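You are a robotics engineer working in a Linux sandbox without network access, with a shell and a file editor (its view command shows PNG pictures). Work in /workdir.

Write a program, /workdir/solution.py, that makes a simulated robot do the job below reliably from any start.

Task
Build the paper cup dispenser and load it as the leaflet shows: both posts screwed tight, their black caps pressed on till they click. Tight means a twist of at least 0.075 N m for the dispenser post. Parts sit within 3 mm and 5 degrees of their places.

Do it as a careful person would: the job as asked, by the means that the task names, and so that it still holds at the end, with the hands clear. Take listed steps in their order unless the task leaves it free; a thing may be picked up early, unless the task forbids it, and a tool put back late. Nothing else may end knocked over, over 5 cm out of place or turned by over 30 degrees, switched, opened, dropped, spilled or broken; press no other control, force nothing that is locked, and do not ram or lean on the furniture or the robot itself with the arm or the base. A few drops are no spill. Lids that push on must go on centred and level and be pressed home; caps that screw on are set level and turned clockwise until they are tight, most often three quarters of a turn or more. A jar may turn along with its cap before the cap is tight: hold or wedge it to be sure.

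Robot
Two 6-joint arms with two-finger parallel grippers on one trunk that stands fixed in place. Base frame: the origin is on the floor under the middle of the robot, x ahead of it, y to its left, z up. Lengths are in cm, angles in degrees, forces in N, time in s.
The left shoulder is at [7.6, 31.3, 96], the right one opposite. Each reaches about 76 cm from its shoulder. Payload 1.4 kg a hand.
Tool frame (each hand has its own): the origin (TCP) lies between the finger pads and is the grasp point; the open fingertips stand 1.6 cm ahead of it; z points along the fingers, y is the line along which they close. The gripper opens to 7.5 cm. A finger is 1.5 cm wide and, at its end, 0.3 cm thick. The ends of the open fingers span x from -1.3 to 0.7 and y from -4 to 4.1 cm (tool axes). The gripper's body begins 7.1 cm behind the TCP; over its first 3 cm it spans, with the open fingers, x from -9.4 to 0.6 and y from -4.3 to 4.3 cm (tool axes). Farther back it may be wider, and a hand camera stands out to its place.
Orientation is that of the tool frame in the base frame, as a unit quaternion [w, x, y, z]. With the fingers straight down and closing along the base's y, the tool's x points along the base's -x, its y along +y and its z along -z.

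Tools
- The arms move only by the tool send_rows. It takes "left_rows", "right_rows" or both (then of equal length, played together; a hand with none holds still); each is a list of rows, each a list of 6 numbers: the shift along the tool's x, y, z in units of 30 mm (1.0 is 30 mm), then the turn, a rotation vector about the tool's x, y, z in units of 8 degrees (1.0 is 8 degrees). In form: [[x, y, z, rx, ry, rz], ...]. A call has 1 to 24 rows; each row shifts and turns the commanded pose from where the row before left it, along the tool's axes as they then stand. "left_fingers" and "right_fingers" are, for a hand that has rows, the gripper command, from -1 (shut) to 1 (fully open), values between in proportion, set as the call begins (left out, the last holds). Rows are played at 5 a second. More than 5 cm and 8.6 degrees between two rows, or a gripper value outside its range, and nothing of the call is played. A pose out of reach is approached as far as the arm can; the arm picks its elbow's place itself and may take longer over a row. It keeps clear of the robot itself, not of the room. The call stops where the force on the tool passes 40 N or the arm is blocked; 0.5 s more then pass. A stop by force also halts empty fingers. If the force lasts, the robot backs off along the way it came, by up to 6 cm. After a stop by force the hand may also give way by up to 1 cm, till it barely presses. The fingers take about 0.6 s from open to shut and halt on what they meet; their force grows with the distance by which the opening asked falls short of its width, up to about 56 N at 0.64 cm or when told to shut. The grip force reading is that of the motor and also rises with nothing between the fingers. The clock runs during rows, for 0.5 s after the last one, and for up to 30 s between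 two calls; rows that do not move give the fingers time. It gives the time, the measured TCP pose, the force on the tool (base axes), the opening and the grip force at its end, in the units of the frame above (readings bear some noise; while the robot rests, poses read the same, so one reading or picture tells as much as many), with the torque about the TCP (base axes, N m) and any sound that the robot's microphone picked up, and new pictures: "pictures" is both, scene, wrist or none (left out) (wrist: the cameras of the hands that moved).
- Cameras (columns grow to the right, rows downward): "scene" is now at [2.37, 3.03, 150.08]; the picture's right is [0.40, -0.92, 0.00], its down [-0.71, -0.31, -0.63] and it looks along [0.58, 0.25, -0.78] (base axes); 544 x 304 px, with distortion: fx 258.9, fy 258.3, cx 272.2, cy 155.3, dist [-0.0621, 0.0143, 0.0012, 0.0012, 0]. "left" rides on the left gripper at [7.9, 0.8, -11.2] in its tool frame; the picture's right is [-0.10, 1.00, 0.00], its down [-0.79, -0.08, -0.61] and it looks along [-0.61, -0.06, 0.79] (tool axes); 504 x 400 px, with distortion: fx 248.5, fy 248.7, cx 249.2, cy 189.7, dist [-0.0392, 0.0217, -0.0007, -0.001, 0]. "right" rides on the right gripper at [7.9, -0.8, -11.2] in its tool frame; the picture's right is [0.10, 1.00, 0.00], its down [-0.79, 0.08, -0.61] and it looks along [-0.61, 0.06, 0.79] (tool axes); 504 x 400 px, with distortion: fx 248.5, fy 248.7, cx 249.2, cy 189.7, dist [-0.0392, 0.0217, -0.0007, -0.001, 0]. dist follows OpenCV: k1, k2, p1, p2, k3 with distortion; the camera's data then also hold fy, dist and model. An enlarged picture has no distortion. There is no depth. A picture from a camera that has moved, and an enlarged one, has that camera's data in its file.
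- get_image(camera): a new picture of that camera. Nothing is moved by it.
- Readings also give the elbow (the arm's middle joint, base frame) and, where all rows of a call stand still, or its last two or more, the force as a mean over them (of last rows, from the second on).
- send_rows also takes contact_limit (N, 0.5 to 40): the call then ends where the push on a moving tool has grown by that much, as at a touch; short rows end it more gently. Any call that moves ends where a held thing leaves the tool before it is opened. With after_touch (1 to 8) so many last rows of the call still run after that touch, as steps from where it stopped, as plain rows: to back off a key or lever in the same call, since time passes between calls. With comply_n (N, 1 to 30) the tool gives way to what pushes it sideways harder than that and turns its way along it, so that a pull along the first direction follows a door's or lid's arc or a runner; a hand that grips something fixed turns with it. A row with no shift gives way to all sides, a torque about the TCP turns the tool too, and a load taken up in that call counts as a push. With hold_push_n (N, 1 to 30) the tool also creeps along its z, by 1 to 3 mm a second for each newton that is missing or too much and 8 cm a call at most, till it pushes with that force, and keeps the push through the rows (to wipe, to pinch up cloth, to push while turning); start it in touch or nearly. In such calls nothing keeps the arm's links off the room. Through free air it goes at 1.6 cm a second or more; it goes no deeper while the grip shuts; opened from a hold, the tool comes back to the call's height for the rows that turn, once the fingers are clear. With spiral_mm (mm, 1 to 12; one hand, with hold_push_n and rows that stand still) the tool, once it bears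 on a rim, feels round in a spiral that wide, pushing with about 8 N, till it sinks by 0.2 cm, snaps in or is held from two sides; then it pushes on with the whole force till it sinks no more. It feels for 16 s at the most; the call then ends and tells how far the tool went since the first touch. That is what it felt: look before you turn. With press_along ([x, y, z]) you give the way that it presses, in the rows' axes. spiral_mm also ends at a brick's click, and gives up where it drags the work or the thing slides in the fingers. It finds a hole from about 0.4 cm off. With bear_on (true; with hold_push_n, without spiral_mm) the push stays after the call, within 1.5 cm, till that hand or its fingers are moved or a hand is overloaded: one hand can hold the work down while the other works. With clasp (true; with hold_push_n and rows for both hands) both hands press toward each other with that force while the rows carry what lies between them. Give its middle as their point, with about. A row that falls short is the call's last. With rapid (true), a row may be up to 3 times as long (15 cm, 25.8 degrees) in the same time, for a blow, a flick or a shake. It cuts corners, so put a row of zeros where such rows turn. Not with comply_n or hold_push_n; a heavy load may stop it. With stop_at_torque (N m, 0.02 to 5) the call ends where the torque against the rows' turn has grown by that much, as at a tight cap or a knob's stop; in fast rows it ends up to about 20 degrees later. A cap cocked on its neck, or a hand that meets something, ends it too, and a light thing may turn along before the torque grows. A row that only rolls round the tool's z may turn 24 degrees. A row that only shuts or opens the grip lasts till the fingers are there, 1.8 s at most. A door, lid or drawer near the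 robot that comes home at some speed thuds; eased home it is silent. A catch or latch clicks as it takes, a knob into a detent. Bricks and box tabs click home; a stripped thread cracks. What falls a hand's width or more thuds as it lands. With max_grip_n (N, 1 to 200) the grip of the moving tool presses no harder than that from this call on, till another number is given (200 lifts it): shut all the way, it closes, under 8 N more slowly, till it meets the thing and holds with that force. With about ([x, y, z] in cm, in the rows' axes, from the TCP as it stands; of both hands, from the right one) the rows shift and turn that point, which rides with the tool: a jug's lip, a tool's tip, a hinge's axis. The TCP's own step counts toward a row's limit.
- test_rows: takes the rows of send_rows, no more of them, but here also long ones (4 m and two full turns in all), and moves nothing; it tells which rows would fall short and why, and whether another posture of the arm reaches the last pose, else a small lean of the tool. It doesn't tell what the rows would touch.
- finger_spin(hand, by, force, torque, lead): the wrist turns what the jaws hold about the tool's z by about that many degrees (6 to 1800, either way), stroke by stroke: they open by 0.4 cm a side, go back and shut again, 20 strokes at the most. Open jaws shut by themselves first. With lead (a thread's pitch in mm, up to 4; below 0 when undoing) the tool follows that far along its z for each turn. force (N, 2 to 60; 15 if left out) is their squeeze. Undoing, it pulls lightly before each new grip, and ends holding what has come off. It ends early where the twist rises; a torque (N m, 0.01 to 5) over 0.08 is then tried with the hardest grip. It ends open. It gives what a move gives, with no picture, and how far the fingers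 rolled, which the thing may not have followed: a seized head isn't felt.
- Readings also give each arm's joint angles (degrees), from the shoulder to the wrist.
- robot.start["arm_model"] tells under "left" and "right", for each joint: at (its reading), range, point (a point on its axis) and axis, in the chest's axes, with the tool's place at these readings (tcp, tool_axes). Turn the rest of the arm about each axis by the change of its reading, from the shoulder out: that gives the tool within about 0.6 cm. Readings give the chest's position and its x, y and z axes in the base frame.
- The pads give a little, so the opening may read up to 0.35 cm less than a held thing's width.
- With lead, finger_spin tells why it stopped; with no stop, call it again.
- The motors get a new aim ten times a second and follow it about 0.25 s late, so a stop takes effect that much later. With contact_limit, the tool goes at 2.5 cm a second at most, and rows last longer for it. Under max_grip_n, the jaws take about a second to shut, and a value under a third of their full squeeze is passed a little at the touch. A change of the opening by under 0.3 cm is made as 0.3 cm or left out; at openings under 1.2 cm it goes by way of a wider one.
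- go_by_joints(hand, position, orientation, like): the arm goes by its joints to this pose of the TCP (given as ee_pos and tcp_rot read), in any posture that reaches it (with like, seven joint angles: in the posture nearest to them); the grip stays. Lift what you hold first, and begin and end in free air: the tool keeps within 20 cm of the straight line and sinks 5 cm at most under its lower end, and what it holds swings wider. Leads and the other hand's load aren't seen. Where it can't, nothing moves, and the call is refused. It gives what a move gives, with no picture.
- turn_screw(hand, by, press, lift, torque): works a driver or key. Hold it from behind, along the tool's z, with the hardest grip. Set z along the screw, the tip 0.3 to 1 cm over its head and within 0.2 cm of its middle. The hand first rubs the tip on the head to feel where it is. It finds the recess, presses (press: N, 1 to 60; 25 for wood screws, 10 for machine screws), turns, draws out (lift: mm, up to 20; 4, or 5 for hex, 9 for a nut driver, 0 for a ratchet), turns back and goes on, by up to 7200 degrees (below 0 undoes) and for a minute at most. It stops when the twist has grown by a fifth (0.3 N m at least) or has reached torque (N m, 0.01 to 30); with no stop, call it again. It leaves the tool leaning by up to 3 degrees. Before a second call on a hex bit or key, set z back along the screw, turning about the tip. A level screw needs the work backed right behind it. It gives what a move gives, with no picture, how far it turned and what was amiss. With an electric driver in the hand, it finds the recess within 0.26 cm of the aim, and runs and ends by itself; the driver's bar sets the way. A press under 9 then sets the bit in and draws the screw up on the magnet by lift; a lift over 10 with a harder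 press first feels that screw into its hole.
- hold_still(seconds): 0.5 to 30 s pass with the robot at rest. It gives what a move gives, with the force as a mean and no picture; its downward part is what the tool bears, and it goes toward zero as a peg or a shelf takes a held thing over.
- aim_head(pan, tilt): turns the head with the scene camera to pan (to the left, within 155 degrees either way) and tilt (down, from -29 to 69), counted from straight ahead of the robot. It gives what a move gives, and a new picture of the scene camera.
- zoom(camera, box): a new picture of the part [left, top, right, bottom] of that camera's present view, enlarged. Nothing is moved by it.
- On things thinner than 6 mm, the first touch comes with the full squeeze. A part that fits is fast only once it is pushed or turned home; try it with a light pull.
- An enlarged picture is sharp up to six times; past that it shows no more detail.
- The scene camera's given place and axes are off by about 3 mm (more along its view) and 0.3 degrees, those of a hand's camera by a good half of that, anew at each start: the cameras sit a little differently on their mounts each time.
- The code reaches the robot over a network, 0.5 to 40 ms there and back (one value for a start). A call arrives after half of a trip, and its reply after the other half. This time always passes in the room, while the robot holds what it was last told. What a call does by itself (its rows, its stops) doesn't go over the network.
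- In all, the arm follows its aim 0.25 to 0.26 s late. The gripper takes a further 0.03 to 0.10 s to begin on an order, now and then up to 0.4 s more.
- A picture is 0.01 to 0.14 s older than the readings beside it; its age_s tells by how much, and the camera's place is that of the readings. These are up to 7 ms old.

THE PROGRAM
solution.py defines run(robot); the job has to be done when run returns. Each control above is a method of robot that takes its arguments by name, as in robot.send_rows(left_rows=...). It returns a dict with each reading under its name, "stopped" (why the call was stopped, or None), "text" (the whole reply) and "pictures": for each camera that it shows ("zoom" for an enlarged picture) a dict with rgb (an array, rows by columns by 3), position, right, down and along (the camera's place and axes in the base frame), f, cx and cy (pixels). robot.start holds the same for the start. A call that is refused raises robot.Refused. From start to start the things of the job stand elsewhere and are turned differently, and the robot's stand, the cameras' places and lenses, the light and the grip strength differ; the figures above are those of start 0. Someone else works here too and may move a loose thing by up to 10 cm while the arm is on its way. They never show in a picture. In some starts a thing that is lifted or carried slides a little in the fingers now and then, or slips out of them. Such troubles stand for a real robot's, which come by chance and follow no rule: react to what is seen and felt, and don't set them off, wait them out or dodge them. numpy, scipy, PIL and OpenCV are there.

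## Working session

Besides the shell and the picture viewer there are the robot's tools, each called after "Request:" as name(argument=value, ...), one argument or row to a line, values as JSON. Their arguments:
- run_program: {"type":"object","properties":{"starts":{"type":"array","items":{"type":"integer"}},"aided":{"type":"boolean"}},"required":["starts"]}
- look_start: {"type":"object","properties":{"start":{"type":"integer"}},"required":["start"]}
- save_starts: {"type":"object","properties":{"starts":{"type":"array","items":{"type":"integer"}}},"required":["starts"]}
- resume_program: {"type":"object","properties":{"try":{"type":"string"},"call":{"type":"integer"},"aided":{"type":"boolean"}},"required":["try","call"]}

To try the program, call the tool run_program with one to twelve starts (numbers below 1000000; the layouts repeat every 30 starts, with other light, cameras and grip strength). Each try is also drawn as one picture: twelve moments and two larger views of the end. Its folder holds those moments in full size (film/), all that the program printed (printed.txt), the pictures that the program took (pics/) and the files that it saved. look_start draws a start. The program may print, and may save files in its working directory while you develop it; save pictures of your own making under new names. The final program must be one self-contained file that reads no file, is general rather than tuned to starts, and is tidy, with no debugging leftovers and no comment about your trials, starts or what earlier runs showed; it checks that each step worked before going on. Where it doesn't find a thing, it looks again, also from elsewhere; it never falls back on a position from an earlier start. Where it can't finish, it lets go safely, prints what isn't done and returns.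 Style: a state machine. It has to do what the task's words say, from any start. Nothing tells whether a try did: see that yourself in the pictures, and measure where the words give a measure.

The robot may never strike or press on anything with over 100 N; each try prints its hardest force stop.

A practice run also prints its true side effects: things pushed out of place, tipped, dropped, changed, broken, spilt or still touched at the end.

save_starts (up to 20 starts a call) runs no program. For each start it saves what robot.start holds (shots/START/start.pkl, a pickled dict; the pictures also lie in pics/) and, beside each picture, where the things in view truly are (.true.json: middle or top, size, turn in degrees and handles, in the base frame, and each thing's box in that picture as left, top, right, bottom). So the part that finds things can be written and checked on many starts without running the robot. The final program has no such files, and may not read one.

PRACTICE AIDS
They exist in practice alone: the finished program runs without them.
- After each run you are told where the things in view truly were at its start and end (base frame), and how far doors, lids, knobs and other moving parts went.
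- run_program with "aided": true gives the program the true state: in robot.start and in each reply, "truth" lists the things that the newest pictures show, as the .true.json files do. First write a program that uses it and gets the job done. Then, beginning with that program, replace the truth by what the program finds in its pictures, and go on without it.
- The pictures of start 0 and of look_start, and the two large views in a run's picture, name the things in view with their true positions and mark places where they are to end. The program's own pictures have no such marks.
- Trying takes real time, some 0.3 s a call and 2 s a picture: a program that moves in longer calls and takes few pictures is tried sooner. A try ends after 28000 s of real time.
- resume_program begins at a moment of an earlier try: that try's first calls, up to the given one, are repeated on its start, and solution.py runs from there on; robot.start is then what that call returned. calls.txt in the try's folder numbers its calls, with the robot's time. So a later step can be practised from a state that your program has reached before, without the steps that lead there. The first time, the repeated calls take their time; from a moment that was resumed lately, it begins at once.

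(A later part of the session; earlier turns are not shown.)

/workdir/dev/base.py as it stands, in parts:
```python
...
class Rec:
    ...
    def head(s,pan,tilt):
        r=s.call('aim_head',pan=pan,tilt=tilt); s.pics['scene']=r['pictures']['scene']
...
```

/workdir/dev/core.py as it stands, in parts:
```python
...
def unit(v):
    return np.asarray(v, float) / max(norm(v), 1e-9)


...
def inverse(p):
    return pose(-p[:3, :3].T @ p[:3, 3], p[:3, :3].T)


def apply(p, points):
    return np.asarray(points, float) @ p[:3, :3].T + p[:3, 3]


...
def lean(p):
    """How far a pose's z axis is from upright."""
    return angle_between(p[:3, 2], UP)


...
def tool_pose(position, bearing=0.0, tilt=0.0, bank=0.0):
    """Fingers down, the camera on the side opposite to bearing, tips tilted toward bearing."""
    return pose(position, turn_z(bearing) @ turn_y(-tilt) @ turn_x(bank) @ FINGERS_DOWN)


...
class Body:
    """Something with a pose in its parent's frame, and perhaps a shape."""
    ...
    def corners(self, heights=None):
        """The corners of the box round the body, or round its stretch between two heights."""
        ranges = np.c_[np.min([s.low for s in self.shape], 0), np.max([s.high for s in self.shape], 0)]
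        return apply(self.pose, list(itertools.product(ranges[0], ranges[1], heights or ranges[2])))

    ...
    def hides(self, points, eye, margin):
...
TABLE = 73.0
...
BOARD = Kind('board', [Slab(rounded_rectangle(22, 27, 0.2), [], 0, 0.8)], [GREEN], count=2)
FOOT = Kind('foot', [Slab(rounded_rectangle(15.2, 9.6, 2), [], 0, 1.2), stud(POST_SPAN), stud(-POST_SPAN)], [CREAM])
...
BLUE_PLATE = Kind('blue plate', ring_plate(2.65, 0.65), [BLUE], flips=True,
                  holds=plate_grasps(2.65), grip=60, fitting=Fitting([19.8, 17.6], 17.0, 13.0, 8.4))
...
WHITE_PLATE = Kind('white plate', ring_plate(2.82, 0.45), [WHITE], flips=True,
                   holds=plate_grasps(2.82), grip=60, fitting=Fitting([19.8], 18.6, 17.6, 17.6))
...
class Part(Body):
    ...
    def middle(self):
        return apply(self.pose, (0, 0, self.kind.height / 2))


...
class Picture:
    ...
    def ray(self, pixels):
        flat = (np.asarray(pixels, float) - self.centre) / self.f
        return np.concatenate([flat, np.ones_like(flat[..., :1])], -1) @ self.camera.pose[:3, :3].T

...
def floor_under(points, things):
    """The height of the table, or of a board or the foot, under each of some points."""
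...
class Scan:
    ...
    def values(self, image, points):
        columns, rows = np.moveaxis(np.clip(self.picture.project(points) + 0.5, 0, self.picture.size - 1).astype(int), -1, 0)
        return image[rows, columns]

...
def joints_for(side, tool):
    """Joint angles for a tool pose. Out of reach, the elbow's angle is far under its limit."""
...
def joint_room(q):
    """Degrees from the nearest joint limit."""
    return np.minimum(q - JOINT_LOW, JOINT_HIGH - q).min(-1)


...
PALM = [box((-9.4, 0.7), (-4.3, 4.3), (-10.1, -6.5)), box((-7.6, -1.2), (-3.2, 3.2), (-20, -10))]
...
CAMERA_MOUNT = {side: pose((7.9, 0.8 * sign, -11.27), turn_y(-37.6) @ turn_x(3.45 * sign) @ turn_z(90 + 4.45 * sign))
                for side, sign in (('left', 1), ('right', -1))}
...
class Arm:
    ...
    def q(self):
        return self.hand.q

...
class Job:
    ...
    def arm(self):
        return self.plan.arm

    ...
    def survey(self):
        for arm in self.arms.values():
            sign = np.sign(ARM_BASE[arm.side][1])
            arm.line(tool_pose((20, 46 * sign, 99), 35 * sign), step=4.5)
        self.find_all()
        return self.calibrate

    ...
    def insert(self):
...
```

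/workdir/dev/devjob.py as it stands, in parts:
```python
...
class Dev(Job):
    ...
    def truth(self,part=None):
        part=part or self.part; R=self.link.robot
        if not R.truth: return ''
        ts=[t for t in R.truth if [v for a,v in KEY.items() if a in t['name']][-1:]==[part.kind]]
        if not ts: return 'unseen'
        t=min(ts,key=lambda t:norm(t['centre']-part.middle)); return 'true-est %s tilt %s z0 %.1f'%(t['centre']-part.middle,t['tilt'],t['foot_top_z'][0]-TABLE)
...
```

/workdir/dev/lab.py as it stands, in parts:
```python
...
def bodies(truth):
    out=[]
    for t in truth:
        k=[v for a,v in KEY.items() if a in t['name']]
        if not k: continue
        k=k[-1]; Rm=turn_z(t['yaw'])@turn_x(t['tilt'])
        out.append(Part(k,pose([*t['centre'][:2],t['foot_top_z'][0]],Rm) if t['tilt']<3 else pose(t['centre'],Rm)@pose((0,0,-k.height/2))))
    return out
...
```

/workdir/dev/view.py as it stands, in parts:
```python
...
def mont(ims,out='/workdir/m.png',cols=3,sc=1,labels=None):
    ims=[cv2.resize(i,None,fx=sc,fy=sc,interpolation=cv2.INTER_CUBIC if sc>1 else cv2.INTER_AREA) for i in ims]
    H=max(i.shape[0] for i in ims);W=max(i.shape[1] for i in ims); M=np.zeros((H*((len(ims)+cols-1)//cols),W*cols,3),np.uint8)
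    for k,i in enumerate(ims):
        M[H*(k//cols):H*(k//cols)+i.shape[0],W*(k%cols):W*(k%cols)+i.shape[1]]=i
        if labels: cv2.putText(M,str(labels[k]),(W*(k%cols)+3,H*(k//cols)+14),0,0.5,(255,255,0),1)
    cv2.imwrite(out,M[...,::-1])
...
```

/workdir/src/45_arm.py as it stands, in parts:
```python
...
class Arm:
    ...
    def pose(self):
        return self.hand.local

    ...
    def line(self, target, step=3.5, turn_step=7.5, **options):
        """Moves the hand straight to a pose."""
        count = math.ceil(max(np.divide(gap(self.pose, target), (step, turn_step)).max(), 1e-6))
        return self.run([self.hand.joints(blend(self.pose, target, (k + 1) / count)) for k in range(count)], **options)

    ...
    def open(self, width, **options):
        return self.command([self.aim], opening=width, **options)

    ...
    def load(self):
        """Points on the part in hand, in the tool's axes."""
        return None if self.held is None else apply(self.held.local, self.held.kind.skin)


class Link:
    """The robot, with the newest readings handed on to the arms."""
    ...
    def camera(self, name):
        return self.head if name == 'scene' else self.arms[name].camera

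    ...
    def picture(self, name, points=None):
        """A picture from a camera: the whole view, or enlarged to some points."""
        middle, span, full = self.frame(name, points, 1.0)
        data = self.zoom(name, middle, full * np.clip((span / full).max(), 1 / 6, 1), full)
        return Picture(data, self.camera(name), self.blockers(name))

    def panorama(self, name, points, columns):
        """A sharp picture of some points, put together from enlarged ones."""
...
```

```bash
cd /workdir && for f in dev/devjob.py dev/exp.py dev/lab.py dev/rec.py dev/replay.py dev/view.py dev/plantest.py t6.py t8.py; do echo "#### $f"; cat $f; done; ls runs
```

```text
#### dev/devjob.py
import sys; sys.path.insert(0,'/workdir/dev')
from lab import *
import lab,traceback
LAY=pickle.load(open('/workdir/dev/layouts.pkl','rb'))
class Dev(Job):
    aided=True; shots=True
    def say(self,*a): print('[%d %.0fs]'%(self.base+len(self.link.robot.log),self.link.robot.last.get('time_s',0)),*a,flush=True)
    def find_all(self):
        R=self.link.robot; R.get_image(camera='scene'); f=[t for t in R.truth if 'foot' in t['name']][0]
        lay=min(LAY.values() if isinstance(LAY,dict) else LAY,key=lambda L:norm(np.subtract([t for t in L if 'foot' in t['name']][0]['centre'],f['centre'])))
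        ts=list(R.truth)
        ts+=[t for t in lay if not any(u['name']==t['name'] and norm(np.subtract(u['centre'],t['centre']))<2 for u in ts)]
        W=world(self.link,ts); self.things+=W.values(); self.foot=W['foot']; self.look(('scene',None))
    def refresh(self):
        R=self.link.robot; R.get_image(camera='scene')
        for b in bodies(R.truth):
            same=[t for t in self.things if t.kind is b.kind]
            t=min(same,key=lambda t:norm(t.middle-b.middle))
            if t.parent is None and norm(t.middle-b.middle)>0.6:
                self.say('MOVED',t.name,t.position,b.position); t.put(b.pose); self.belief.reset(t,(.1,.1,.05,.5,.5,.5))
    def truth(self,part=None):
        part=part or self.part; R=self.link.robot
        if not R.truth: return ''
        ts=[t for t in R.truth if [v for a,v in KEY.items() if a in t['name']][-1:]==[part.kind]]
        if not ts: return 'unseen'
        t=min(ts,key=lambda t:norm(t['centre']-part.middle)); return 'true-est %s tilt %s z0 %.1f'%(t['centre']-part.middle,t['tilt'],t['foot_top_z'][0]-TABLE)
    def look(self,*views):
        before=self.part.pose.copy() if self.part else None; fit=Job.look(self,*views)
        if self.part:
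            p=self.part; self.say('  look',[v[0][0]+('z' if v[1] is not None else '') for v in views],'%.2f/%d'%fit.match(p),'moved',p.position-before[:3,3],'%.1f'%gap(before,p.pose)[1],
              *(['off',self.offset(),'lean %.1f yaw %.1f'%(lean(p.pose),0 if p.kind.round else wrap(azimuth((inverse(self.foot.pose)@p.pose)[:3,0]),180))] if self.state not in('pick','choose') else []),self.truth())
        if self.shots:
            for k,p in enumerate(fit.pictures): cv2.imwrite('shot%04d_%d_%s.jpg'%(self.base+len(self.link.robot.log),k,self.state),draw(p,self.things)[...,::-1],[1,92])
        self.link.robot.log[-1]['fit']=[(p.camera.pose.copy(),[(t.name,t.pose.copy()) for t in self.things],{s:(a.pose.copy(),a.opening) for s,a in self.arms.items()}) for p in fit.pictures]
        return fit
def spy(cls,name):
    f=getattr(cls,name)
    def g(self,*a,**k):
        r=f(self,*a,**k); j=JOB[0]
        if j.plan and j.part and j.state not in('pick','choose'): j.say('  ',name,r if not isinstance(r,dict) else extra(r),'off',j.offset(),'lean %.1f'%lean(j.part.pose),'lag',self.aim-self.q-self.bias)
        else: j.say('  ',name,r if not isinstance(r,dict) else extra(r),self.miss(a[0]) if name=='settle' else '')
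        return r
    setattr(cls,name,g)
JOB=[None]
def drive(robot,resume=None,until=None,cls=Dev,hook=None):
    R=Rec(robot)
    for n in('settle','feed','wiggle','press'): spy(Arm,n)
    if resume:
        job=pickle.load(open(glob.glob('/workdir/runs/%s*/ck_%d_*.pkl'%resume)[0],'rb')); job.__class__=cls; job.link.robot=R; job.base=resume[1]; state=getattr(job,job.state)
        kinds={k.name:k for k in KEY.values()}
        for t in job.things:
            if t.name in kinds: t.kind=kinds[t.name]; t.shape=t.kind.shape
    else: job=cls(R); job.base=0; state=job.survey
    JOB[0]=job; cmd=Arm.command
    def command(self,*a,**k):
        r=cmd(self,*a,**k)
        if extra(r): job.say('   !',extra(r))
        return r
    Arm.command=command
    try:
        if hook: state=hook(job) or state
        while state:
            job.state=state.__name__; job.link.robot=None
            class P(pickle.Pickler):
                def reducer_override(s,o): return (getkind,(o.name,)) if isinstance(o,Kind) else (getshape,(SHAPES[id(o[0])],)) if isinstance(o,list) and o and id(o[0]) in SHAPES else NotImplemented
            P(open('ck_%d_%s.pkl'%(job.base+len(R.log),job.state),'wb')).dump(job); job.link.robot=R
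            if until and until(job): break
            job.say(job.state.upper(),*([job.part.name,job.arm.side,'w',job.plan.grasp.width,'at',job.plan.grasp.tool[:3,3],'tilt %.0f cost %.1f'%(angle_between(job.plan.grasp.tool[:3,2],-UP),job.plan.cost)] if job.state=='pick' else ['opening',job.arm.opening] if job.state=='carry' else []))
            state=state()
    except Setback as e: job.say('SETBACK',e)
    except Exception: traceback.print_exc(file=sys.stdout)
    finally: R.save()
SHAPES={id(k.shape[0]):k.name for k in KEY.values()}
def getkind(n): return [k for k in KEY.values() if k.name==n][0]
def getshape(n): return getkind(n).shape
#### dev/exp.py
from devjob import *
def go(robot):
    R=Rec(robot); link=Link(R); out={}; truth=list(robot.start['truth'])
    for arm in link.arms.values():
        sg=np.sign(ARM_BASE[arm.side][1]); arm.line(tool_pose((24,44*sg,100),-35*sg,25),step=4.5)
    pts=np.array([(x,y,z) for x,z,w in((24,73,52),(78,73,50),(66,93,48)) for y in(-w,0,w)],float)
    for n,c in (('scene',3),('left',2),('right',2)):
        for k,p in (('all',link.picture(n)),('pano',link.panorama(n,pts,c))):
            out[n,k]=(dict(rgb=p.rgb,f=p.f,cx=p.centre[0]+.5,cy=p.centre[1]+.5),p.camera.pose.copy())
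    for e in R.log:
        for t in e['reply'].get('truth') or []:
            if not any(u['name']==t['name'] and norm(np.subtract(u['centre'],t['centre']))<1.5 for u in truth): truth.append(t)
    link.robot=None; pickle.dump(dict(pics=out,truth=truth,link=link),open('survey.pkl','wb'))
    print([p['rgb'].shape[:2] for e in R.log for p in e['reply'].get('pictures',{}).values()][2:7],len(R.log))
#### dev/lab.py
import sys,glob; sys.path.insert(0,'/workdir/dev')
from view import *
import base as B
from rec import *
import os,importlib
_src='\n\n'.join(open(f).read() for f in sorted(glob.glob('/workdir/src/*.py')))
if not os.path.exists('/workdir/dev/core.py') or open('/workdir/dev/core.py').read()!=_src: open('/workdir/dev/core.py','w').write(_src)
from core import *
np.set_printoptions(precision=2,suppress=True,linewidth=170)
KEY={'foot':FOOT,'blue':BLUE_PLATE,'white':WHITE_PLATE,'collar':COLLAR,'tube':TUBE,'cup stack':CUPS,'lid':LID,'dispenser post':POST,'cap':CAP,'board':BOARD}
def bodies(truth):
    out=[]
    for t in truth:
        k=[v for a,v in KEY.items() if a in t['name']]
        if not k: continue
        k=k[-1]; Rm=turn_z(t['yaw'])@turn_x(t['tilt'])
        out.append(Part(k,pose([*t['centre'][:2],t['foot_top_z'][0]],Rm) if t['tilt']<3 else pose(t['centre'],Rm)@pose((0,0,-k.height/2))))
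    return out
def draw(pic,parts,others=(),sc=1,gam=0.7):
    im=cv2.resize((255*(pic.rgb/255.)**gam).astype(np.uint8),None,fx=sc,fy=sc,interpolation=cv2.INTER_CUBIC)
    for b in parts:
        o=Outline(pic,b,list(parts)+list(others),pitch=5)
        for u in (o.pixels+0.5)*sc-0.5: cv2.circle(im,(int(round(u[0])),int(round(u[1]))),0 if sc<2 else 1,(255,40,40),-1)
    return im
def world(link,truth,spread=0.06):
    bs=bodies(truth); W={}
    for b in sorted(bs,key=lambda b:-b.position[1]):
        n=b.name+('L' if b.name+'L' not in W else 'R') if b.name in('post','cap','board') else b.name.split()[0]
        W[n]=b; link.belief.reset(b,(spread,spread,0.02,0.05,0.05,0.5 if b.name in('foot','blue plate','white plate','board') else 0))
    return W
def corners(b,z=None):
    lo=np.min([s.low for s in b.shape],0); hi=np.max([s.high for s in b.shape],0)
    if z: lo[2],hi[2]=z
    return apply(b.pose,list(itertools.product(*zip(lo,hi))))
SHOTS=[]
def see(link,views,parts,others=(),keep=None):
    pics=[link.picture(n,p) for n,p in views]
    F=link.belief.fit(pics,parts,others); m=[F.match(p) for p in parts]; link.belief.accept(F)
    if keep is not None:
        for p in pics: SHOTS.append(draw(p,parts,others)); cv2.imwrite('shot%02d_%s.png'%(len(SHOTS),keep),SHOTS[-1][...,::-1])
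    return ' '.join('%s %.2f/%d'%(p.name,*x) for p,x in zip(parts,m) if x[1])
def truth_of(R,key,near=None):
    R.get_image(camera='scene'); ts=[t for t in R.truth if key in t['name']]
    return [(t['centre'],t['yaw'],t['tilt'],t['foot_top_z']) for t in ts]

def checkpoint(R,name,link,*objs):
    robot,link.robot=link.robot,None
    pickle.dump((link,objs),open('ck_%s.pkl'%name,'wb')); link.robot=robot; print('checkpoint',name,'call',len(R.log))
def restore(R,run,name):
    link,objs=pickle.load(open(glob.glob('/workdir/runs/%03d_*/ck_%s.pkl'%(run,name))[0],'rb')); link.robot=R
    return (link,*objs)
def run(robot):
    R=Rec(robot)
    try: go(R)
    finally: R.save()
def trace(run,side,first,last=10**6):
    L=load(run); Q=lambda r:(vec(*r[side+'_joint angles'])[[0,1,3,4,5,6]]-(0,0,0,0,90,0))*JOINT_SIGN[side]; C=forward(side,Q(L['start']))
    for i,e in enumerate(L['log']):
        rows=e['args'].get(side+'_rows',[])
        for r in rows: C=C@twist(np.array(r)*(3,3,3,8,8,8))
        if first<=i<=last:
            if rows: print(i,len(rows),joints_for(side,C),Q(e['reply']),e['reply'][side+'_ee_pos'],e['reply'][side+'_wrist_force'],*extra(e['reply']))
            elif e['name']!='zoom': print(i,e['name'])
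#### dev/rec.py
import pickle,time
class Rec:
    def __init__(s,robot): s.robot=robot; s.start=robot.start; s.Refused=robot.Refused; s.log=[]; s.tag=''; s.truth=robot.start.get('truth'); s.last=robot.start; s.t0=time.time()
    def __getattr__(s,name):
        def f(**k):
            r=getattr(s.robot,name)(**k)
            if 'time_s' in r: s.last=r
            if r.get('truth'): s.truth=r['truth']
            s.log.append(dict(name=name,tag=s.tag,args=k,reply=r,state={a:b for a,b in s.last.items() if a not in('pictures','truth')}))
            return r
        return f
    def save(s,**k): pickle.dump(dict(start=s.start,log=s.log,**k),open('log.pkl','wb')); print('calls',len(s.log),'real',round(time.time()-s.t0))
def extra(r):
    known=('left_ee','right_ee','left_tcp','right_tcp','left_wrist','right_wrist','left_torque','right_torque','left_grip','right_grip','left_grasp','right_grasp','left_joint','right_joint','left_elbow','right_elbow','chest','head pan','time_s','left joints allow','right joints allow','left_mean','right_mean')
    return [l for l in r['text'].split('\n') if not l.startswith(known)]
#### dev/replay.py
import sys; sys.path.insert(0,'/workdir/dev')
from lab import *
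KINDS={k.name:k for k in KEY.values()}
def looks(run):
    L=pickle.load(open(glob.glob('/workdir/runs/%s*/log.pkl'%run)[0],'rb'))['log']
    for i,e in enumerate(L):
        if 'fit' not in e: continue
        n=len(e['fit']); pics=[]
        for k,(cam,things,hands) in enumerate(e['fit']):
            z=L[i-n+1+k]; bl=[]
            for s,(T,op) in hands.items(): bl+=[Body('h',T,PALM)]+[Body('f',T@pose((0,sg*op/2,0)),FSH[sg]) for sg in(-1,1)]
            p=Picture(z['reply']['pictures']['zoom'],Body(z['args']['camera'],cam),bl); p.truth=z['reply'].get('truth'); pics.append(p)
        yield i+1,pics,[Part(KINDS[n],T) for n,T in things if n in KINDS],hands
FSH={sg:finger_shape(sg) for sg in(-1,1)}
#### dev/view.py
import sys,pickle,glob,cv2,numpy as np
def load(run): return pickle.load(open(glob.glob(f'/workdir/runs/{int(run):03d}_*/log.pkl')[0],'rb'))
def pics(L,pred=lambda t:True):
    return [(i,e['tag'],p) for i,e in enumerate(L['log']) for c,p in e['reply'].get('pictures',{}).items() if pred(e['tag'])]
def mont(ims,out='/workdir/m.png',cols=3,sc=1,labels=None):
    ims=[cv2.resize(i,None,fx=sc,fy=sc,interpolation=cv2.INTER_CUBIC if sc>1 else cv2.INTER_AREA) for i in ims]
    H=max(i.shape[0] for i in ims);W=max(i.shape[1] for i in ims); M=np.zeros((H*((len(ims)+cols-1)//cols),W*cols,3),np.uint8)
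    for k,i in enumerate(ims):
        M[H*(k//cols):H*(k//cols)+i.shape[0],W*(k%cols):W*(k%cols)+i.shape[1]]=i
        if labels: cv2.putText(M,str(labels[k]),(W*(k%cols)+3,H*(k//cols)+14),0,0.5,(255,255,0),1)
    cv2.imwrite(out,M[...,::-1])
def plot(series,size=(400,280),title='',lines=False,equal=False):
    W,H=size; im=np.full((H,W,3),255,np.uint8); cols=[(200,0,0),(0,0,220),(0,150,0),(200,120,0),(150,0,150),(0,150,150),(0,0,0)]
    A=np.vstack([np.c_[x,y] for x,y in series]); lo,hi=A.min(0),A.max(0); sp=np.maximum(hi-lo,1e-6)
    if equal: s=max(sp[0]/W,sp[1]/H); mid=(lo+hi)/2; sp=np.array([W,H])*s; lo=mid-sp/2; hi=mid+sp/2
    lo=lo-0.06*sp; sp=sp*1.12; P=lambda x,y:(int((x-lo[0])/sp[0]*W),int(H-(y-lo[1])/sp[1]*H))
    for ax in (0,1):
        st=10**np.floor(np.log10(sp[ax]/3)); st*=5 if sp[ax]/st>18 else 2 if sp[ax]/st>8 else 1
        for v in np.arange(np.ceil(lo[ax]/st),(lo[ax]+sp[ax])/st)*st:
            a,b=(P(v,lo[1]),P(v,lo[1]+sp[1])) if ax==0 else (P(lo[0],v),P(lo[0]+sp[0],v))
            cv2.line(im,a,b,(120,)*3 if abs(v)<1e-9 else (225,)*3); cv2.putText(im,'%g'%round(v,4),(a[0]+2,a[1]-3),0,0.35,(60,60,60))
    for k,(x,y) in enumerate(series):
        p=[P(a,b) for a,b in zip(x,y)]
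        for i,u in enumerate(p):
            cv2.circle(im,u,2,cols[k%7],-1)
            if lines and i: cv2.line(im,p[i-1],u,cols[k%7])
    cv2.putText(im,title,(40,14),0,0.45,(0,0,0)); cv2.rectangle(im,(0,0),(W-1,H-1),(0,0,0)); return im
def shots(run,cols=3,sc=1,pat='*'):
    fs=sorted(glob.glob('/workdir/runs/%03d_*/shot%s.[pj][np]g'%(run,pat))); mont([cv2.imread(f)[...,::-1] for f in fs],cols=cols,sc=sc,labels=[f.split('/')[-1][4:-4] for f in fs])
def show(run,calls,cols=3,sc=1):
    fs=[f for c in calls for f in sorted(glob.glob('/workdir/runs/%s*/shot%04d_*.jpg'%(run,c)))]; mont([cv2.imread(f)[...,::-1] for f in fs],cols=cols,sc=sc,labels=[f.split('/')[-1][4:-4] for f in fs])
if __name__=='__main__': show(sys.argv[1],[int(a) for a in sys.argv[2:]])
#### dev/plantest.py
exec(open('/workdir/dev/lab.py').read())
LAY=pickle.load(open('/workdir/dev/layouts.pkl','rb'))
class Fake: pass
for s in (map(int,sys.argv[1:]) if sys.argv[1:] else range(30)):
    f=Fake(); f.start=pickle.load(open(f'/workdir/shots/{s}/start.pkl','rb')); link=Link(f); W=world(link,LAY[s])
    for n in('post','board'):
        if n+'R' not in W: W[n+'R']=Part(W[n+'L'].kind,shifted(W[n+'L'].pose,(0,-64 if n=='post' else -50,0)))
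    for a in link.arms.values(): a.body.shape=[Balls(np.array([[0,0,0,1.]]))]
    P=Planner(link.arms,list(W.values())); foot=W['foot']; sg=np.sign(foot.pose[1,0]); out=[]; t0=time.time()
    for n,x in (('postL',1),('postR',-1),('blue',0),('collar',0),('tube',0),('white',0),('capL',1),('capR',-1),('cups',0),('lid',0)):
        if n not in W: out.append(n+':?'); continue
        p=W[n]; k=p.kind; T=foot.pose@pose((x*sg*5.2,0,k.released))
        t=P.transfer(p,[T],k.meets-k.released+1.5)
        if t:
            th=angle_between(t.grasp.tool[:3,2],-UP)*np.sign(t.grasp.tool[0,2])
            out.append('%s:%s%.1f/%d'%(n[:4],t.arm.side[0],t.cost,th))
        else: out.append(n[:4]+':NONE')
        p.put(foot.pose@pose((x*sg*5.2,0,k.seat-(0.4 if k is POST else 0))),foot)
    print(s,foot.position[:2].round(),' '.join(out),'%.0fs'%(time.time()-t0),flush=True)
#### t6.py
from t3 import *
LAY=pickle.load(open('dev/layouts.pkl','rb'))
ims=[]
for s in map(int,sys.argv[1:]):
    d,cam,L=pano(f'017_start{s}'); C=Body('c',cam); P=Picture(d,C); B=bodies(L['log'][-1]['reply']['truth'])
    full=L['log'][-1]['reply']['pictures']['scene']; K=np.array([[full['f'],0,full['cx']],[0,full['f'],full['cy']],[0,0,1]])
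    O=Picture(dict(full,rgb=cv2.undistort(full['rgb'],K,np.array(full['dist']))),C)
    known=[]; S=Scan(P,known); out=[]; T0=time.time()
    for k in KINDS:
        for n in range(k.count+(k not in(LEAFLET,BOARD,FOOT))):
            t0=time.time(); sc=Scan(O,known) if k is LEAFLET else S; r=sc.search(k)
            if n==k.count: out[-1]+=' next %.2f'%(r.score if r else 0); continue
            if not r: out.append(k.name+' NONE'); continue
            known.append(r.part); tb=min([b for b in B if b.kind is k] or [r.part],key=lambda b:norm(b.middle-r.part.middle)); ax=2 if k.round else 0
            an=angle_between(tb.pose[:3,ax],r.part.pose[:3,ax])
            out.append('%s %.2f(%.2f) d%.1f a%.0f %.0fs'%(k.name,r.score,sc.last[1].score if len(sc.last)>1 else 0,norm(tb.middle-r.part.middle),an,time.time()-t0))
    print(s,'%.0fs'%(time.time()-T0),' | '.join(out),flush=True); ims.append(draw(P,known)[:600,150:1250])
mont(ims,cols=2,sc=0.9)
#### t8.py
import sys; sys.path.insert(0,'dev')
from lab import *
LAY=pickle.load(open('dev/layouts.pkl','rb'))
A=np.array([t['centre'] for L in LAY.values() for t in L if 'board' not in t['name']]); print(A.min(0),A.max(0))
for n in('foot','dispenser post','tube','cup stack','cap'):
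    A=np.array([t['centre'] for L in LAY.values() for t in L if n in t['name']]); print(n,A.min(0),A.max(0))
for p,b,t in (((32,40,104),32,42),((32,42,102),30,42),((34,42,103),28,44),((34,44,102),30,45)):
    T=tool_pose(p,-b,t); q=joints_for('left',T); cam=T@CAMERA_MOUNT['left']
    pts=np.array([(30,40,73),(30,10,73),(55,50,73),(60,45,92),(60,28,92),(70,20,83),(50,0,73),(60,-30,80)],float); l=apply(inverse(cam),pts)
    print(p,q,'room %.0f'%joint_room(q),'cam',cam[:3,3],(l[:,:2]/l[:,2:]*248+(249,190)).round().astype(int).tolist())
003_start0
004_start13
005_start13
006_start13
007_start13
008_start13
009_start13
010_start13
011_start13
012_start13
013_start13
014_start13
015_start13
016_start13
017_start30
017_start31
017_start32
017_start33
017_start34
017_start35
017_start36
017_start37
017_start38
017_start39
017_start40
017_start41
018_start13
018_start42
018_start47
018_start50
019_start47
020_start47
021_start72
021_start75
```

```bash
cd /workdir && cat t3.py && cat > t9.py <<'E'
import sys; sys.path.insert(0,'dev')
from lab import *
S=pickle.load(open('runs/021_start72/survey.pkl','rb'))
for k,(d,c) in S['pics'].items(): print(k,d['rgb'].shape,d['f'])
for t in S['truth']: print(t)
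mont([S['pics'][k][0]['rgb'] for k in [('scene','pano')]],cols=1,sc=1)
E
python t9.py
```

```text
import sys; sys.path.insert(0,'dev')
from lab import *
def pano(run):
    L=pickle.load(open(f'runs/{run}/log.pkl','rb')); Z=[e['reply']['pictures']['zoom'] for e in L['log'] if e['name']=='zoom']
    f=860.; tiles=Z[:6]; lo=np.min([(-np.array([z['cx'],z['cy']]))/z['f'] for z in tiles],0); hi=np.max([(np.array(z['rgb'].shape[1::-1])-[z['cx'],z['cy']])/z['f'] for z in tiles],0)
    size=((hi-lo)*f).astype(int); c=-lo*f; out=np.zeros((size[1],size[0],3),np.uint8)
    for z in Z[6:7]+tiles:
        s=f/z['f']; M=np.array([[s,0,c[0]-0.5-s*(z['cx']-0.5)],[0,s,c[1]-0.5-s*(z['cy']-0.5)]])
        cv2.warpAffine(z['rgb'],M,tuple(size),out,cv2.INTER_LINEAR,cv2.BORDER_TRANSPARENT)
    return dict(rgb=out,f=f,cx=c[0],cy=c[1]),camera_pose(Z[0]),L
if __name__=='__main__':
    ims=[]
    for s in range(30,42):
        d,cam,L=pano(f'017_start{s}'); ims.append((255*(d['rgb']/255.)**0.75).astype(np.uint8)); print(s,d['rgb'].shape,L['start']['head pan, tilt'],np.median(d['rgb'].reshape(-1,3),0))
    mont(ims[:6],cols=2,sc=0.68,out='m0.png'); mont(ims[6:],cols=2,sc=0.68,out='m1.png')
('scene', 'all') (307, 544, 3) 247.6
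('scene', 'pano') (582, 1363, 3) 880.8
('left', 'all') (396, 504, 3) 241.9
('left', 'pano') (717, 975, 3) 580.3
('right', 'all') (396, 504, 3) 241.9
('right', 'pano') (722, 979, 3) 585.6
{'name': 'dispenser foot', 'centre': [52.2, 6.6, 74.1], 'size': [15.2, 9.6, 2.3], 'yaw': -106.0, 'tilt': 0, 'foot_top_z': [73.0, 75.3]}
{'name': 'blue ring plate', 'centre': [47.5, 36.1, 75.0], 'size': [13.0, 7.2, 0.8], 'yaw': -1.0, 'tilt': 0, 'foot_top_z': [74.6, 75.4]}
{'name': 'rubber collar', 'centre': [50.3, 25.1, 74.9], 'size': [6.1, 6.1, 2.2], 'yaw': -91.0, 'tilt': 0, 'foot_top_z': [73.8, 76.0]}
{'name': 'clear dispenser tube', 'centre': [70.6, 27.3, 78.0], 'size': [5.5, 5.5, 10.0], 'yaw': -128.0, 'tilt': 0, 'foot_top_z': [73.0, 83.0]}
{'name': 'white ring plate', 'centre': [49.3, -24.0, 75.0], 'size': [13.0, 7.2, 0.8], 'yaw': 0.0, 'tilt': 0, 'foot_top_z': [74.6, 75.4]}
{'name': 'tasting cup stack', 'centre': [65.1, -9.7, 79.4], 'size': [4.9, 4.9, 11.2], 'yaw': -4.0, 'tilt': 0, 'foot_top_z': [73.8, 85.0]}
{'name': 'dispenser lid', 'centre': [52.3, -13.0, 75.2], 'size': [5.5, 5.5, 2.8], 'yaw': -90.0, 'tilt': 0, 'foot_top_z': [73.8, 76.6]}
{'name': 'dispenser post', 'centre': [61.1, 37.3, 83.1], 'size': [1.8, 1.8, 18.6], 'yaw': -91.0, 'tilt': 0, 'foot_top_z': [73.8, 92.4]}
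{'name': 'dispenser post', 'centre': [62.8, -25.5, 83.1], 'size': [1.8, 1.8, 18.6], 'yaw': -90.0, 'tilt': 0, 'foot_top_z': [73.8, 92.4]}
{'name': 'post cap', 'centre': [43.0, 29.7, 74.8], 'size': [1.7, 1.7, 2.0], 'yaw': -139.0, 'tilt': 0, 'foot_top_z': [73.8, 75.8]}
{'name': 'post cap', 'centre': [40.9, -14.0, 74.8], 'size': [1.7, 1.7, 2.0], 'yaw': 165.0, 'tilt': 0, 'foot_top_z': [73.8, 75.8]}
{'name': 'second dispenser parts board', 'centre': [53.3, -18.5, 73.9], 'size': [22.0, 27.0, 1.9], 'yaw': -90.0, 'tilt': 0, 'foot_top_z': [73.0, 74.9]}
{'name': 'first dispenser parts board', 'centre': [51.4, 30.5, 73.9], 'size': [22.0, 27.0, 1.9], 'yaw': -91.0, 'tilt': 0, 'foot_top_z': [73.0, 74.9]}
```

View /workdir/m.png

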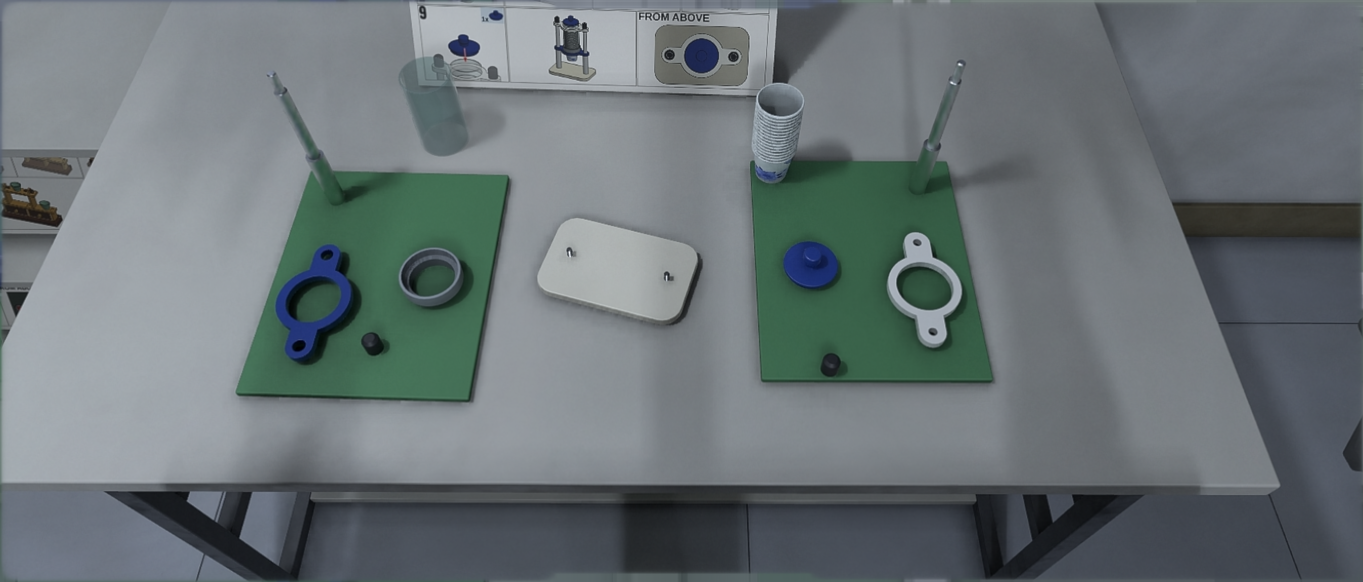

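```bash
cd /workdir && cat > t9.py <<'E'
import sys; sys.path.insert(0,'dev')
from lab import *
S=pickle.load(open('runs/021_start72/survey.pkl','rb'))
mont([S['pics'][k][0]['rgb'] for k in [('left','pano'),('right','pano')]],cols=2,sc=0.85)
LAY=pickle.load(open('dev/layouts.pkl','rb'))
for s,L in LAY.items():
    Bs=bodies(L); boards=[b for b in Bs if b.kind is BOARD]; out=[]
    for b in Bs:
        if b.kind is BOARD: continue
        on=floor_under(b.middle[None],boards)[0]>TABLE
        z=apply(b.pose,np.vstack([x.corners for x in b.shape]))[:,2].min()-TABLE
        if not on and b.kind is not FOOT or lean(b.pose)>3 or (b.kind in(BLUE_PLATE,WHITE_PLATE) and abs(z-1.6)>0.1): out.append('%s(%d,%d,z%.1f,t%d%s)'%(b.name[:5],*b.middle[:2],z,lean(b.pose),'' if on else ',off'))
    print(s,len(Bs),' '.join(out))
E
python t9.py
```

```text
0 12 tube(69,39,z-0.0,t10,off) white(49,-14,z1.6,t0,off) cups(71,2,z0.0,t0,off) lid(50,-2,z0.8,t0,off) post(62,-15,z0.8,t0,off) cap(45,26,z0.0,t0,off) cap(49,6,z0.0,t0,off)
1 13 cap(33,-14,z0.0,t0,off)
2 12 tube(70,28,z0.0,t0,off) white(49,-19,z1.6,t0,off) cups(69,-8,z0.0,t0,off) lid(52,-8,z0.8,t0,off) post(62,-20,z0.8,t0,off) cap(48,23,z-0.1,t87,off) cap(50,1,z0.0,t0,off)
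3 13 tube(64,16,z-0.0,t9,off) cap(39,-9,z-0.1,t87,off)
4 13 tube(68,29,z-0.0,t90,off) cap(39,-4,z0.0,t0,off)
5 13 tube(63,32,z0.0,t0,off) cups(54,-1,z-0.0,t90,off) cap(28,22,z0.0,t0,off)
6 13 cups(63,-14,z0.0,t0,off) cap(29,34,z-0.1,t87,off) cap(28,-13,z0.0,t0,off)
7 13 tube(71,27,z0.0,t0,off)
8 13 tube(70,11,z-0.0,t90,off) cap(38,17,z-0.1,t87,off) cap(38,-18,z-0.1,t87,off)
9 13 tube(67,33,z0.0,t0,off) cups(66,-3,z0.0,t0,off) cap(32,33,z-0.0,t90,off) cap(36,0,z0.0,t0,off)
10 13 tube(66,19,z0.0,t0,off) cap(28,20,z0.0,t0,off) cap(39,-10,z-0.1,t87,off)
11 12 tube(68,25,z-0.0,t90,off) white(44,-19,z1.6,t0,off) cups(58,-5,z0.8,t0,off) lid(48,-11,z0.8,t0,off) post(57,-20,z0.8,t0,off) cap(34,0,z-0.1,t87,off)
12 13 tube(70,27,z0.0,t0,off)
13 13 tube(64,34,z0.0,t0,off) cups(70,-15,z0.0,t0,off) cap(42,16,z0.0,t0,off)
14 13 tube(69,16,z0.0,t0,off) cups(69,-19,z0.0,t0,off) cap(44,11,z0.0,t0,off) cap(41,-8,z0.0,t0,off)
15 12 tube(70,21,z-0.0,t10,off) white(49,-24,z1.6,t0,off) cups(71,-12,z0.0,t0,off) lid(52,-13,z0.8,t0,off) post(62,-25,z0.8,t0,off) cap(40,-3,z0.0,t0,off)
16 13 tube(76,25,z0.0,t0,off) cap(37,34,z-0.0,t90,off)
17 13 tube(62,24,z0.0,t0,off) cap(32,11,z0.0,t0,off) cap(39,-10,z0.0,t0,off)
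18 13 tube(66,16,z-0.1,t76,off) cups(69,-29,z0.0,t0,off) cap(33,26,z-0.0,t90,off)
19 12 tube(70,20,z0.0,t0,off) cups(71,-17,z0.0,t0,off)
20 13 tube(65,30,z0.0,t0,off) cap(35,0,z0.0,t0,off)
21 13 cups(62,-5,z0.0,t0,off)
22 13 cups(71,-26,z0.0,t0,off) cap(44,14,z0.0,t0,off) cap(40,-8,z0.0,t0,off)
23 13 cups(60,-19,z0.0,t0,off) cap(28,25,z-0.1,t87,off)
24 13 cups(56,12,z-0.0,t90,off)
25 13 tube(60,11,z0.0,t0,off) cap(28,18,z0.0,t0,off)
26 13 tube(65,42,z0.0,t0,off) cap(28,-6,z0.0,t0,off)
27 12 tube(72,12,z0.0,t0,off) white(49,-34,z1.6,t0,off) cups(66,-22,z0.8,t0,off) lid(49,-24,z0.8,t0,off) post(62,-35,z0.8,t0,off) cap(41,6,z0.0,t0,off) cap(41,-13,z0.0,t0,off)
28 12 cap(41,17,z0.0,t0,off) cap(39,-5,z0.0,t0,off)
29 13 cups(66,-9,z0.0,t70,off) cap(33,0,z-0.0,t90,off)
```

View /workdir/m.png

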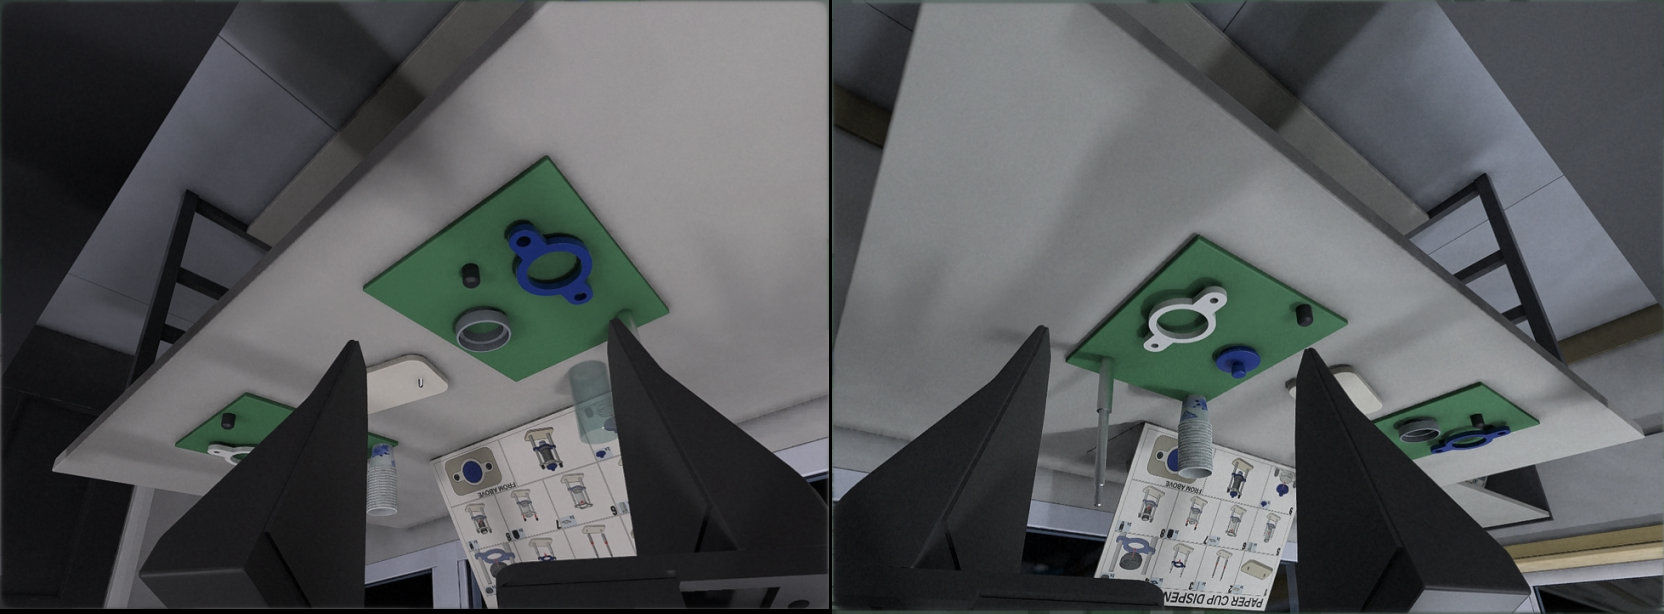

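```bash
cd /workdir && cat > t9.py <<'E'
import sys; sys.path.insert(0,'dev')
from lab import *
S=pickle.load(open('runs/021_start72/survey.pkl','rb')); link=S['link']; arm=link.arms['left']
LAY=pickle.load(open('dev/layouts.pkl','rb'))
rng=np.random.default_rng(0)
pts=np.c_[rng.uniform(27,76,300),rng.uniform(-5,46,300),np.full(300,74.)]
far=np.c_[rng.uniform(27,76,200),rng.uniform(-36,-5,200),np.full(200,74.)]
tall=np.c_[rng.uniform(46,66,100),rng.uniform(20,48,100),rng.uniform(80,92,100)]
tab=np.c_[rng.uniform(22,80,400),rng.uniform(-50,55,400),np.full(400,73.)]
out=[]
for x,y,z,b,t in itertools.product((18,22,26,30),(36,42,48),(98,103,108,113),(-45,-30,-15),(15,22,29,36)):
    T=tool_pose((x,y,z),b,t); q=joints_for('left',T)
    if joint_room(q)<8: continue
    cam=T@CAMERA_MOUNT['left']; bl=[Body('h',T,PALM)]+[Body('f',T@pose((0,sg*3.75,0)),arm.fingers[k].shape) for k,sg in enumerate((-1,1))]
    def vis(p):
        l=apply(inverse(cam),p); u=l[:,:2]/l[:,2:]*248+(249,190); ok=(u>3).all(1)&(u<(500,396)).all(1)
        for B in bl: ok&=~B.hides(p,cam[:3,3],0.1)
        return ok.mean()
    balls=arm.balls(q[None],7.5)[0]; balls=balls[balls[:,3]>0.5]; eye=link.head.position
    d=unit(tab[0]); ray=(tab-eye); L=norm(ray,axis=1); ray/=L[:,None]; rel=balls[:,:3]-eye; s=ray@rel.T; dist=np.sqrt(np.maximum((rel**2).sum(1)-s**2,0)); occ=(dist<balls[:,3]).any(1).mean()
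    out.append((vis(pts),vis(far),vis(tall),occ,joint_room(q),x,y,z,b,t))
out=np.array(out); sc=out[:,0]+0.3*out[:,1]+0.3*out[:,2]-4*out[:,3]
for r in out[np.argsort(-sc)[:14]]: print(r)
E
python t9.py
```

```text
[  0.99   0.87   0.93   0.    10.84  30.    48.    98.   -45.    36.  ]
[  0.95   0.92   1.     0.    10.62  26.    42.   103.   -30.    36.  ]
[  0.95   0.91   0.98   0.    10.9   30.    48.   103.   -30.    36.  ]
[  0.98   0.82   0.87   0.    17.21  26.    48.    98.   -30.    36.  ]
[  0.91   0.94   1.     0.    16.66  30.    42.   103.   -30.    36.  ]
[  0.95   0.9    0.89   0.    17.47  30.    42.    98.   -45.    36.  ]
[  0.97   0.85   0.87   0.    12.06  26.    42.    98.   -45.    36.  ]
[  0.97   0.83   0.9    0.    21.74  26.    42.    98.   -30.    36.  ]
[  0.95   0.85   0.92   0.    27.91  30.    42.    98.   -30.    36.  ]
[  0.97   0.81   0.91   0.     9.58  30.    48.   103.   -30.    29.  ]
[  0.96   0.84   0.89   0.    22.29  30.    48.    98.   -30.    36.  ]
[  0.97   0.82   0.87   0.    11.04  22.    36.    98.   -30.    36.  ]
[  0.91   0.91   0.96   0.    16.12  26.    36.   103.   -30.    36.  ]
[  0.95   0.77   0.95   0.    11.88  22.    42.   103.   -15.    36.  ]
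```

```bash
cd /workdir && cat > dev/exp.py <<'E'
from devjob import *
def go(robot):
    R=Rec(robot); link=Link(R); out={}; truth=[]
    for arm in link.arms.values():
        sg=np.sign(ARM_BASE[arm.side][1]); arm.line(tool_pose((28,45*sg,101),-33*sg,36),step=4.5)
    pts=np.array([(x,y,z) for x,z,w in((24,73,52),(78,73,50),(66,93,48)) for y in(-w,0,w)],float)
    def keep(k,p): out[k]=(dict(rgb=p.rgb,f=p.f,cx=p.centre[0]+.5,cy=p.centre[1]+.5),p.camera.pose.copy())
    for n,c in (('scene',3),('left',2),('right',2)):
        keep((n,'all'),link.picture(n)); keep((n,'pano'),link.panorama(n,pts,c))
    for e in R.log:
        for t in e['reply'].get('truth') or []:
            if not any(u['name']==t['name'] and norm(np.subtract(u['centre'],t['centre']))<1.5 for u in truth): truth.append(t)
    for i,b in enumerate(bodies(truth)):
        if b.kind in(CAP,COLLAR) or lean(b.pose)>3:
            for n in('scene','left','right'): keep((n,i),link.picture(n,b.corners()+0))
    link.robot=None; pickle.dump(dict(pics=out,truth=truth,link=link),open('survey.pkl','wb'))
E
```

```text
(no output)
```

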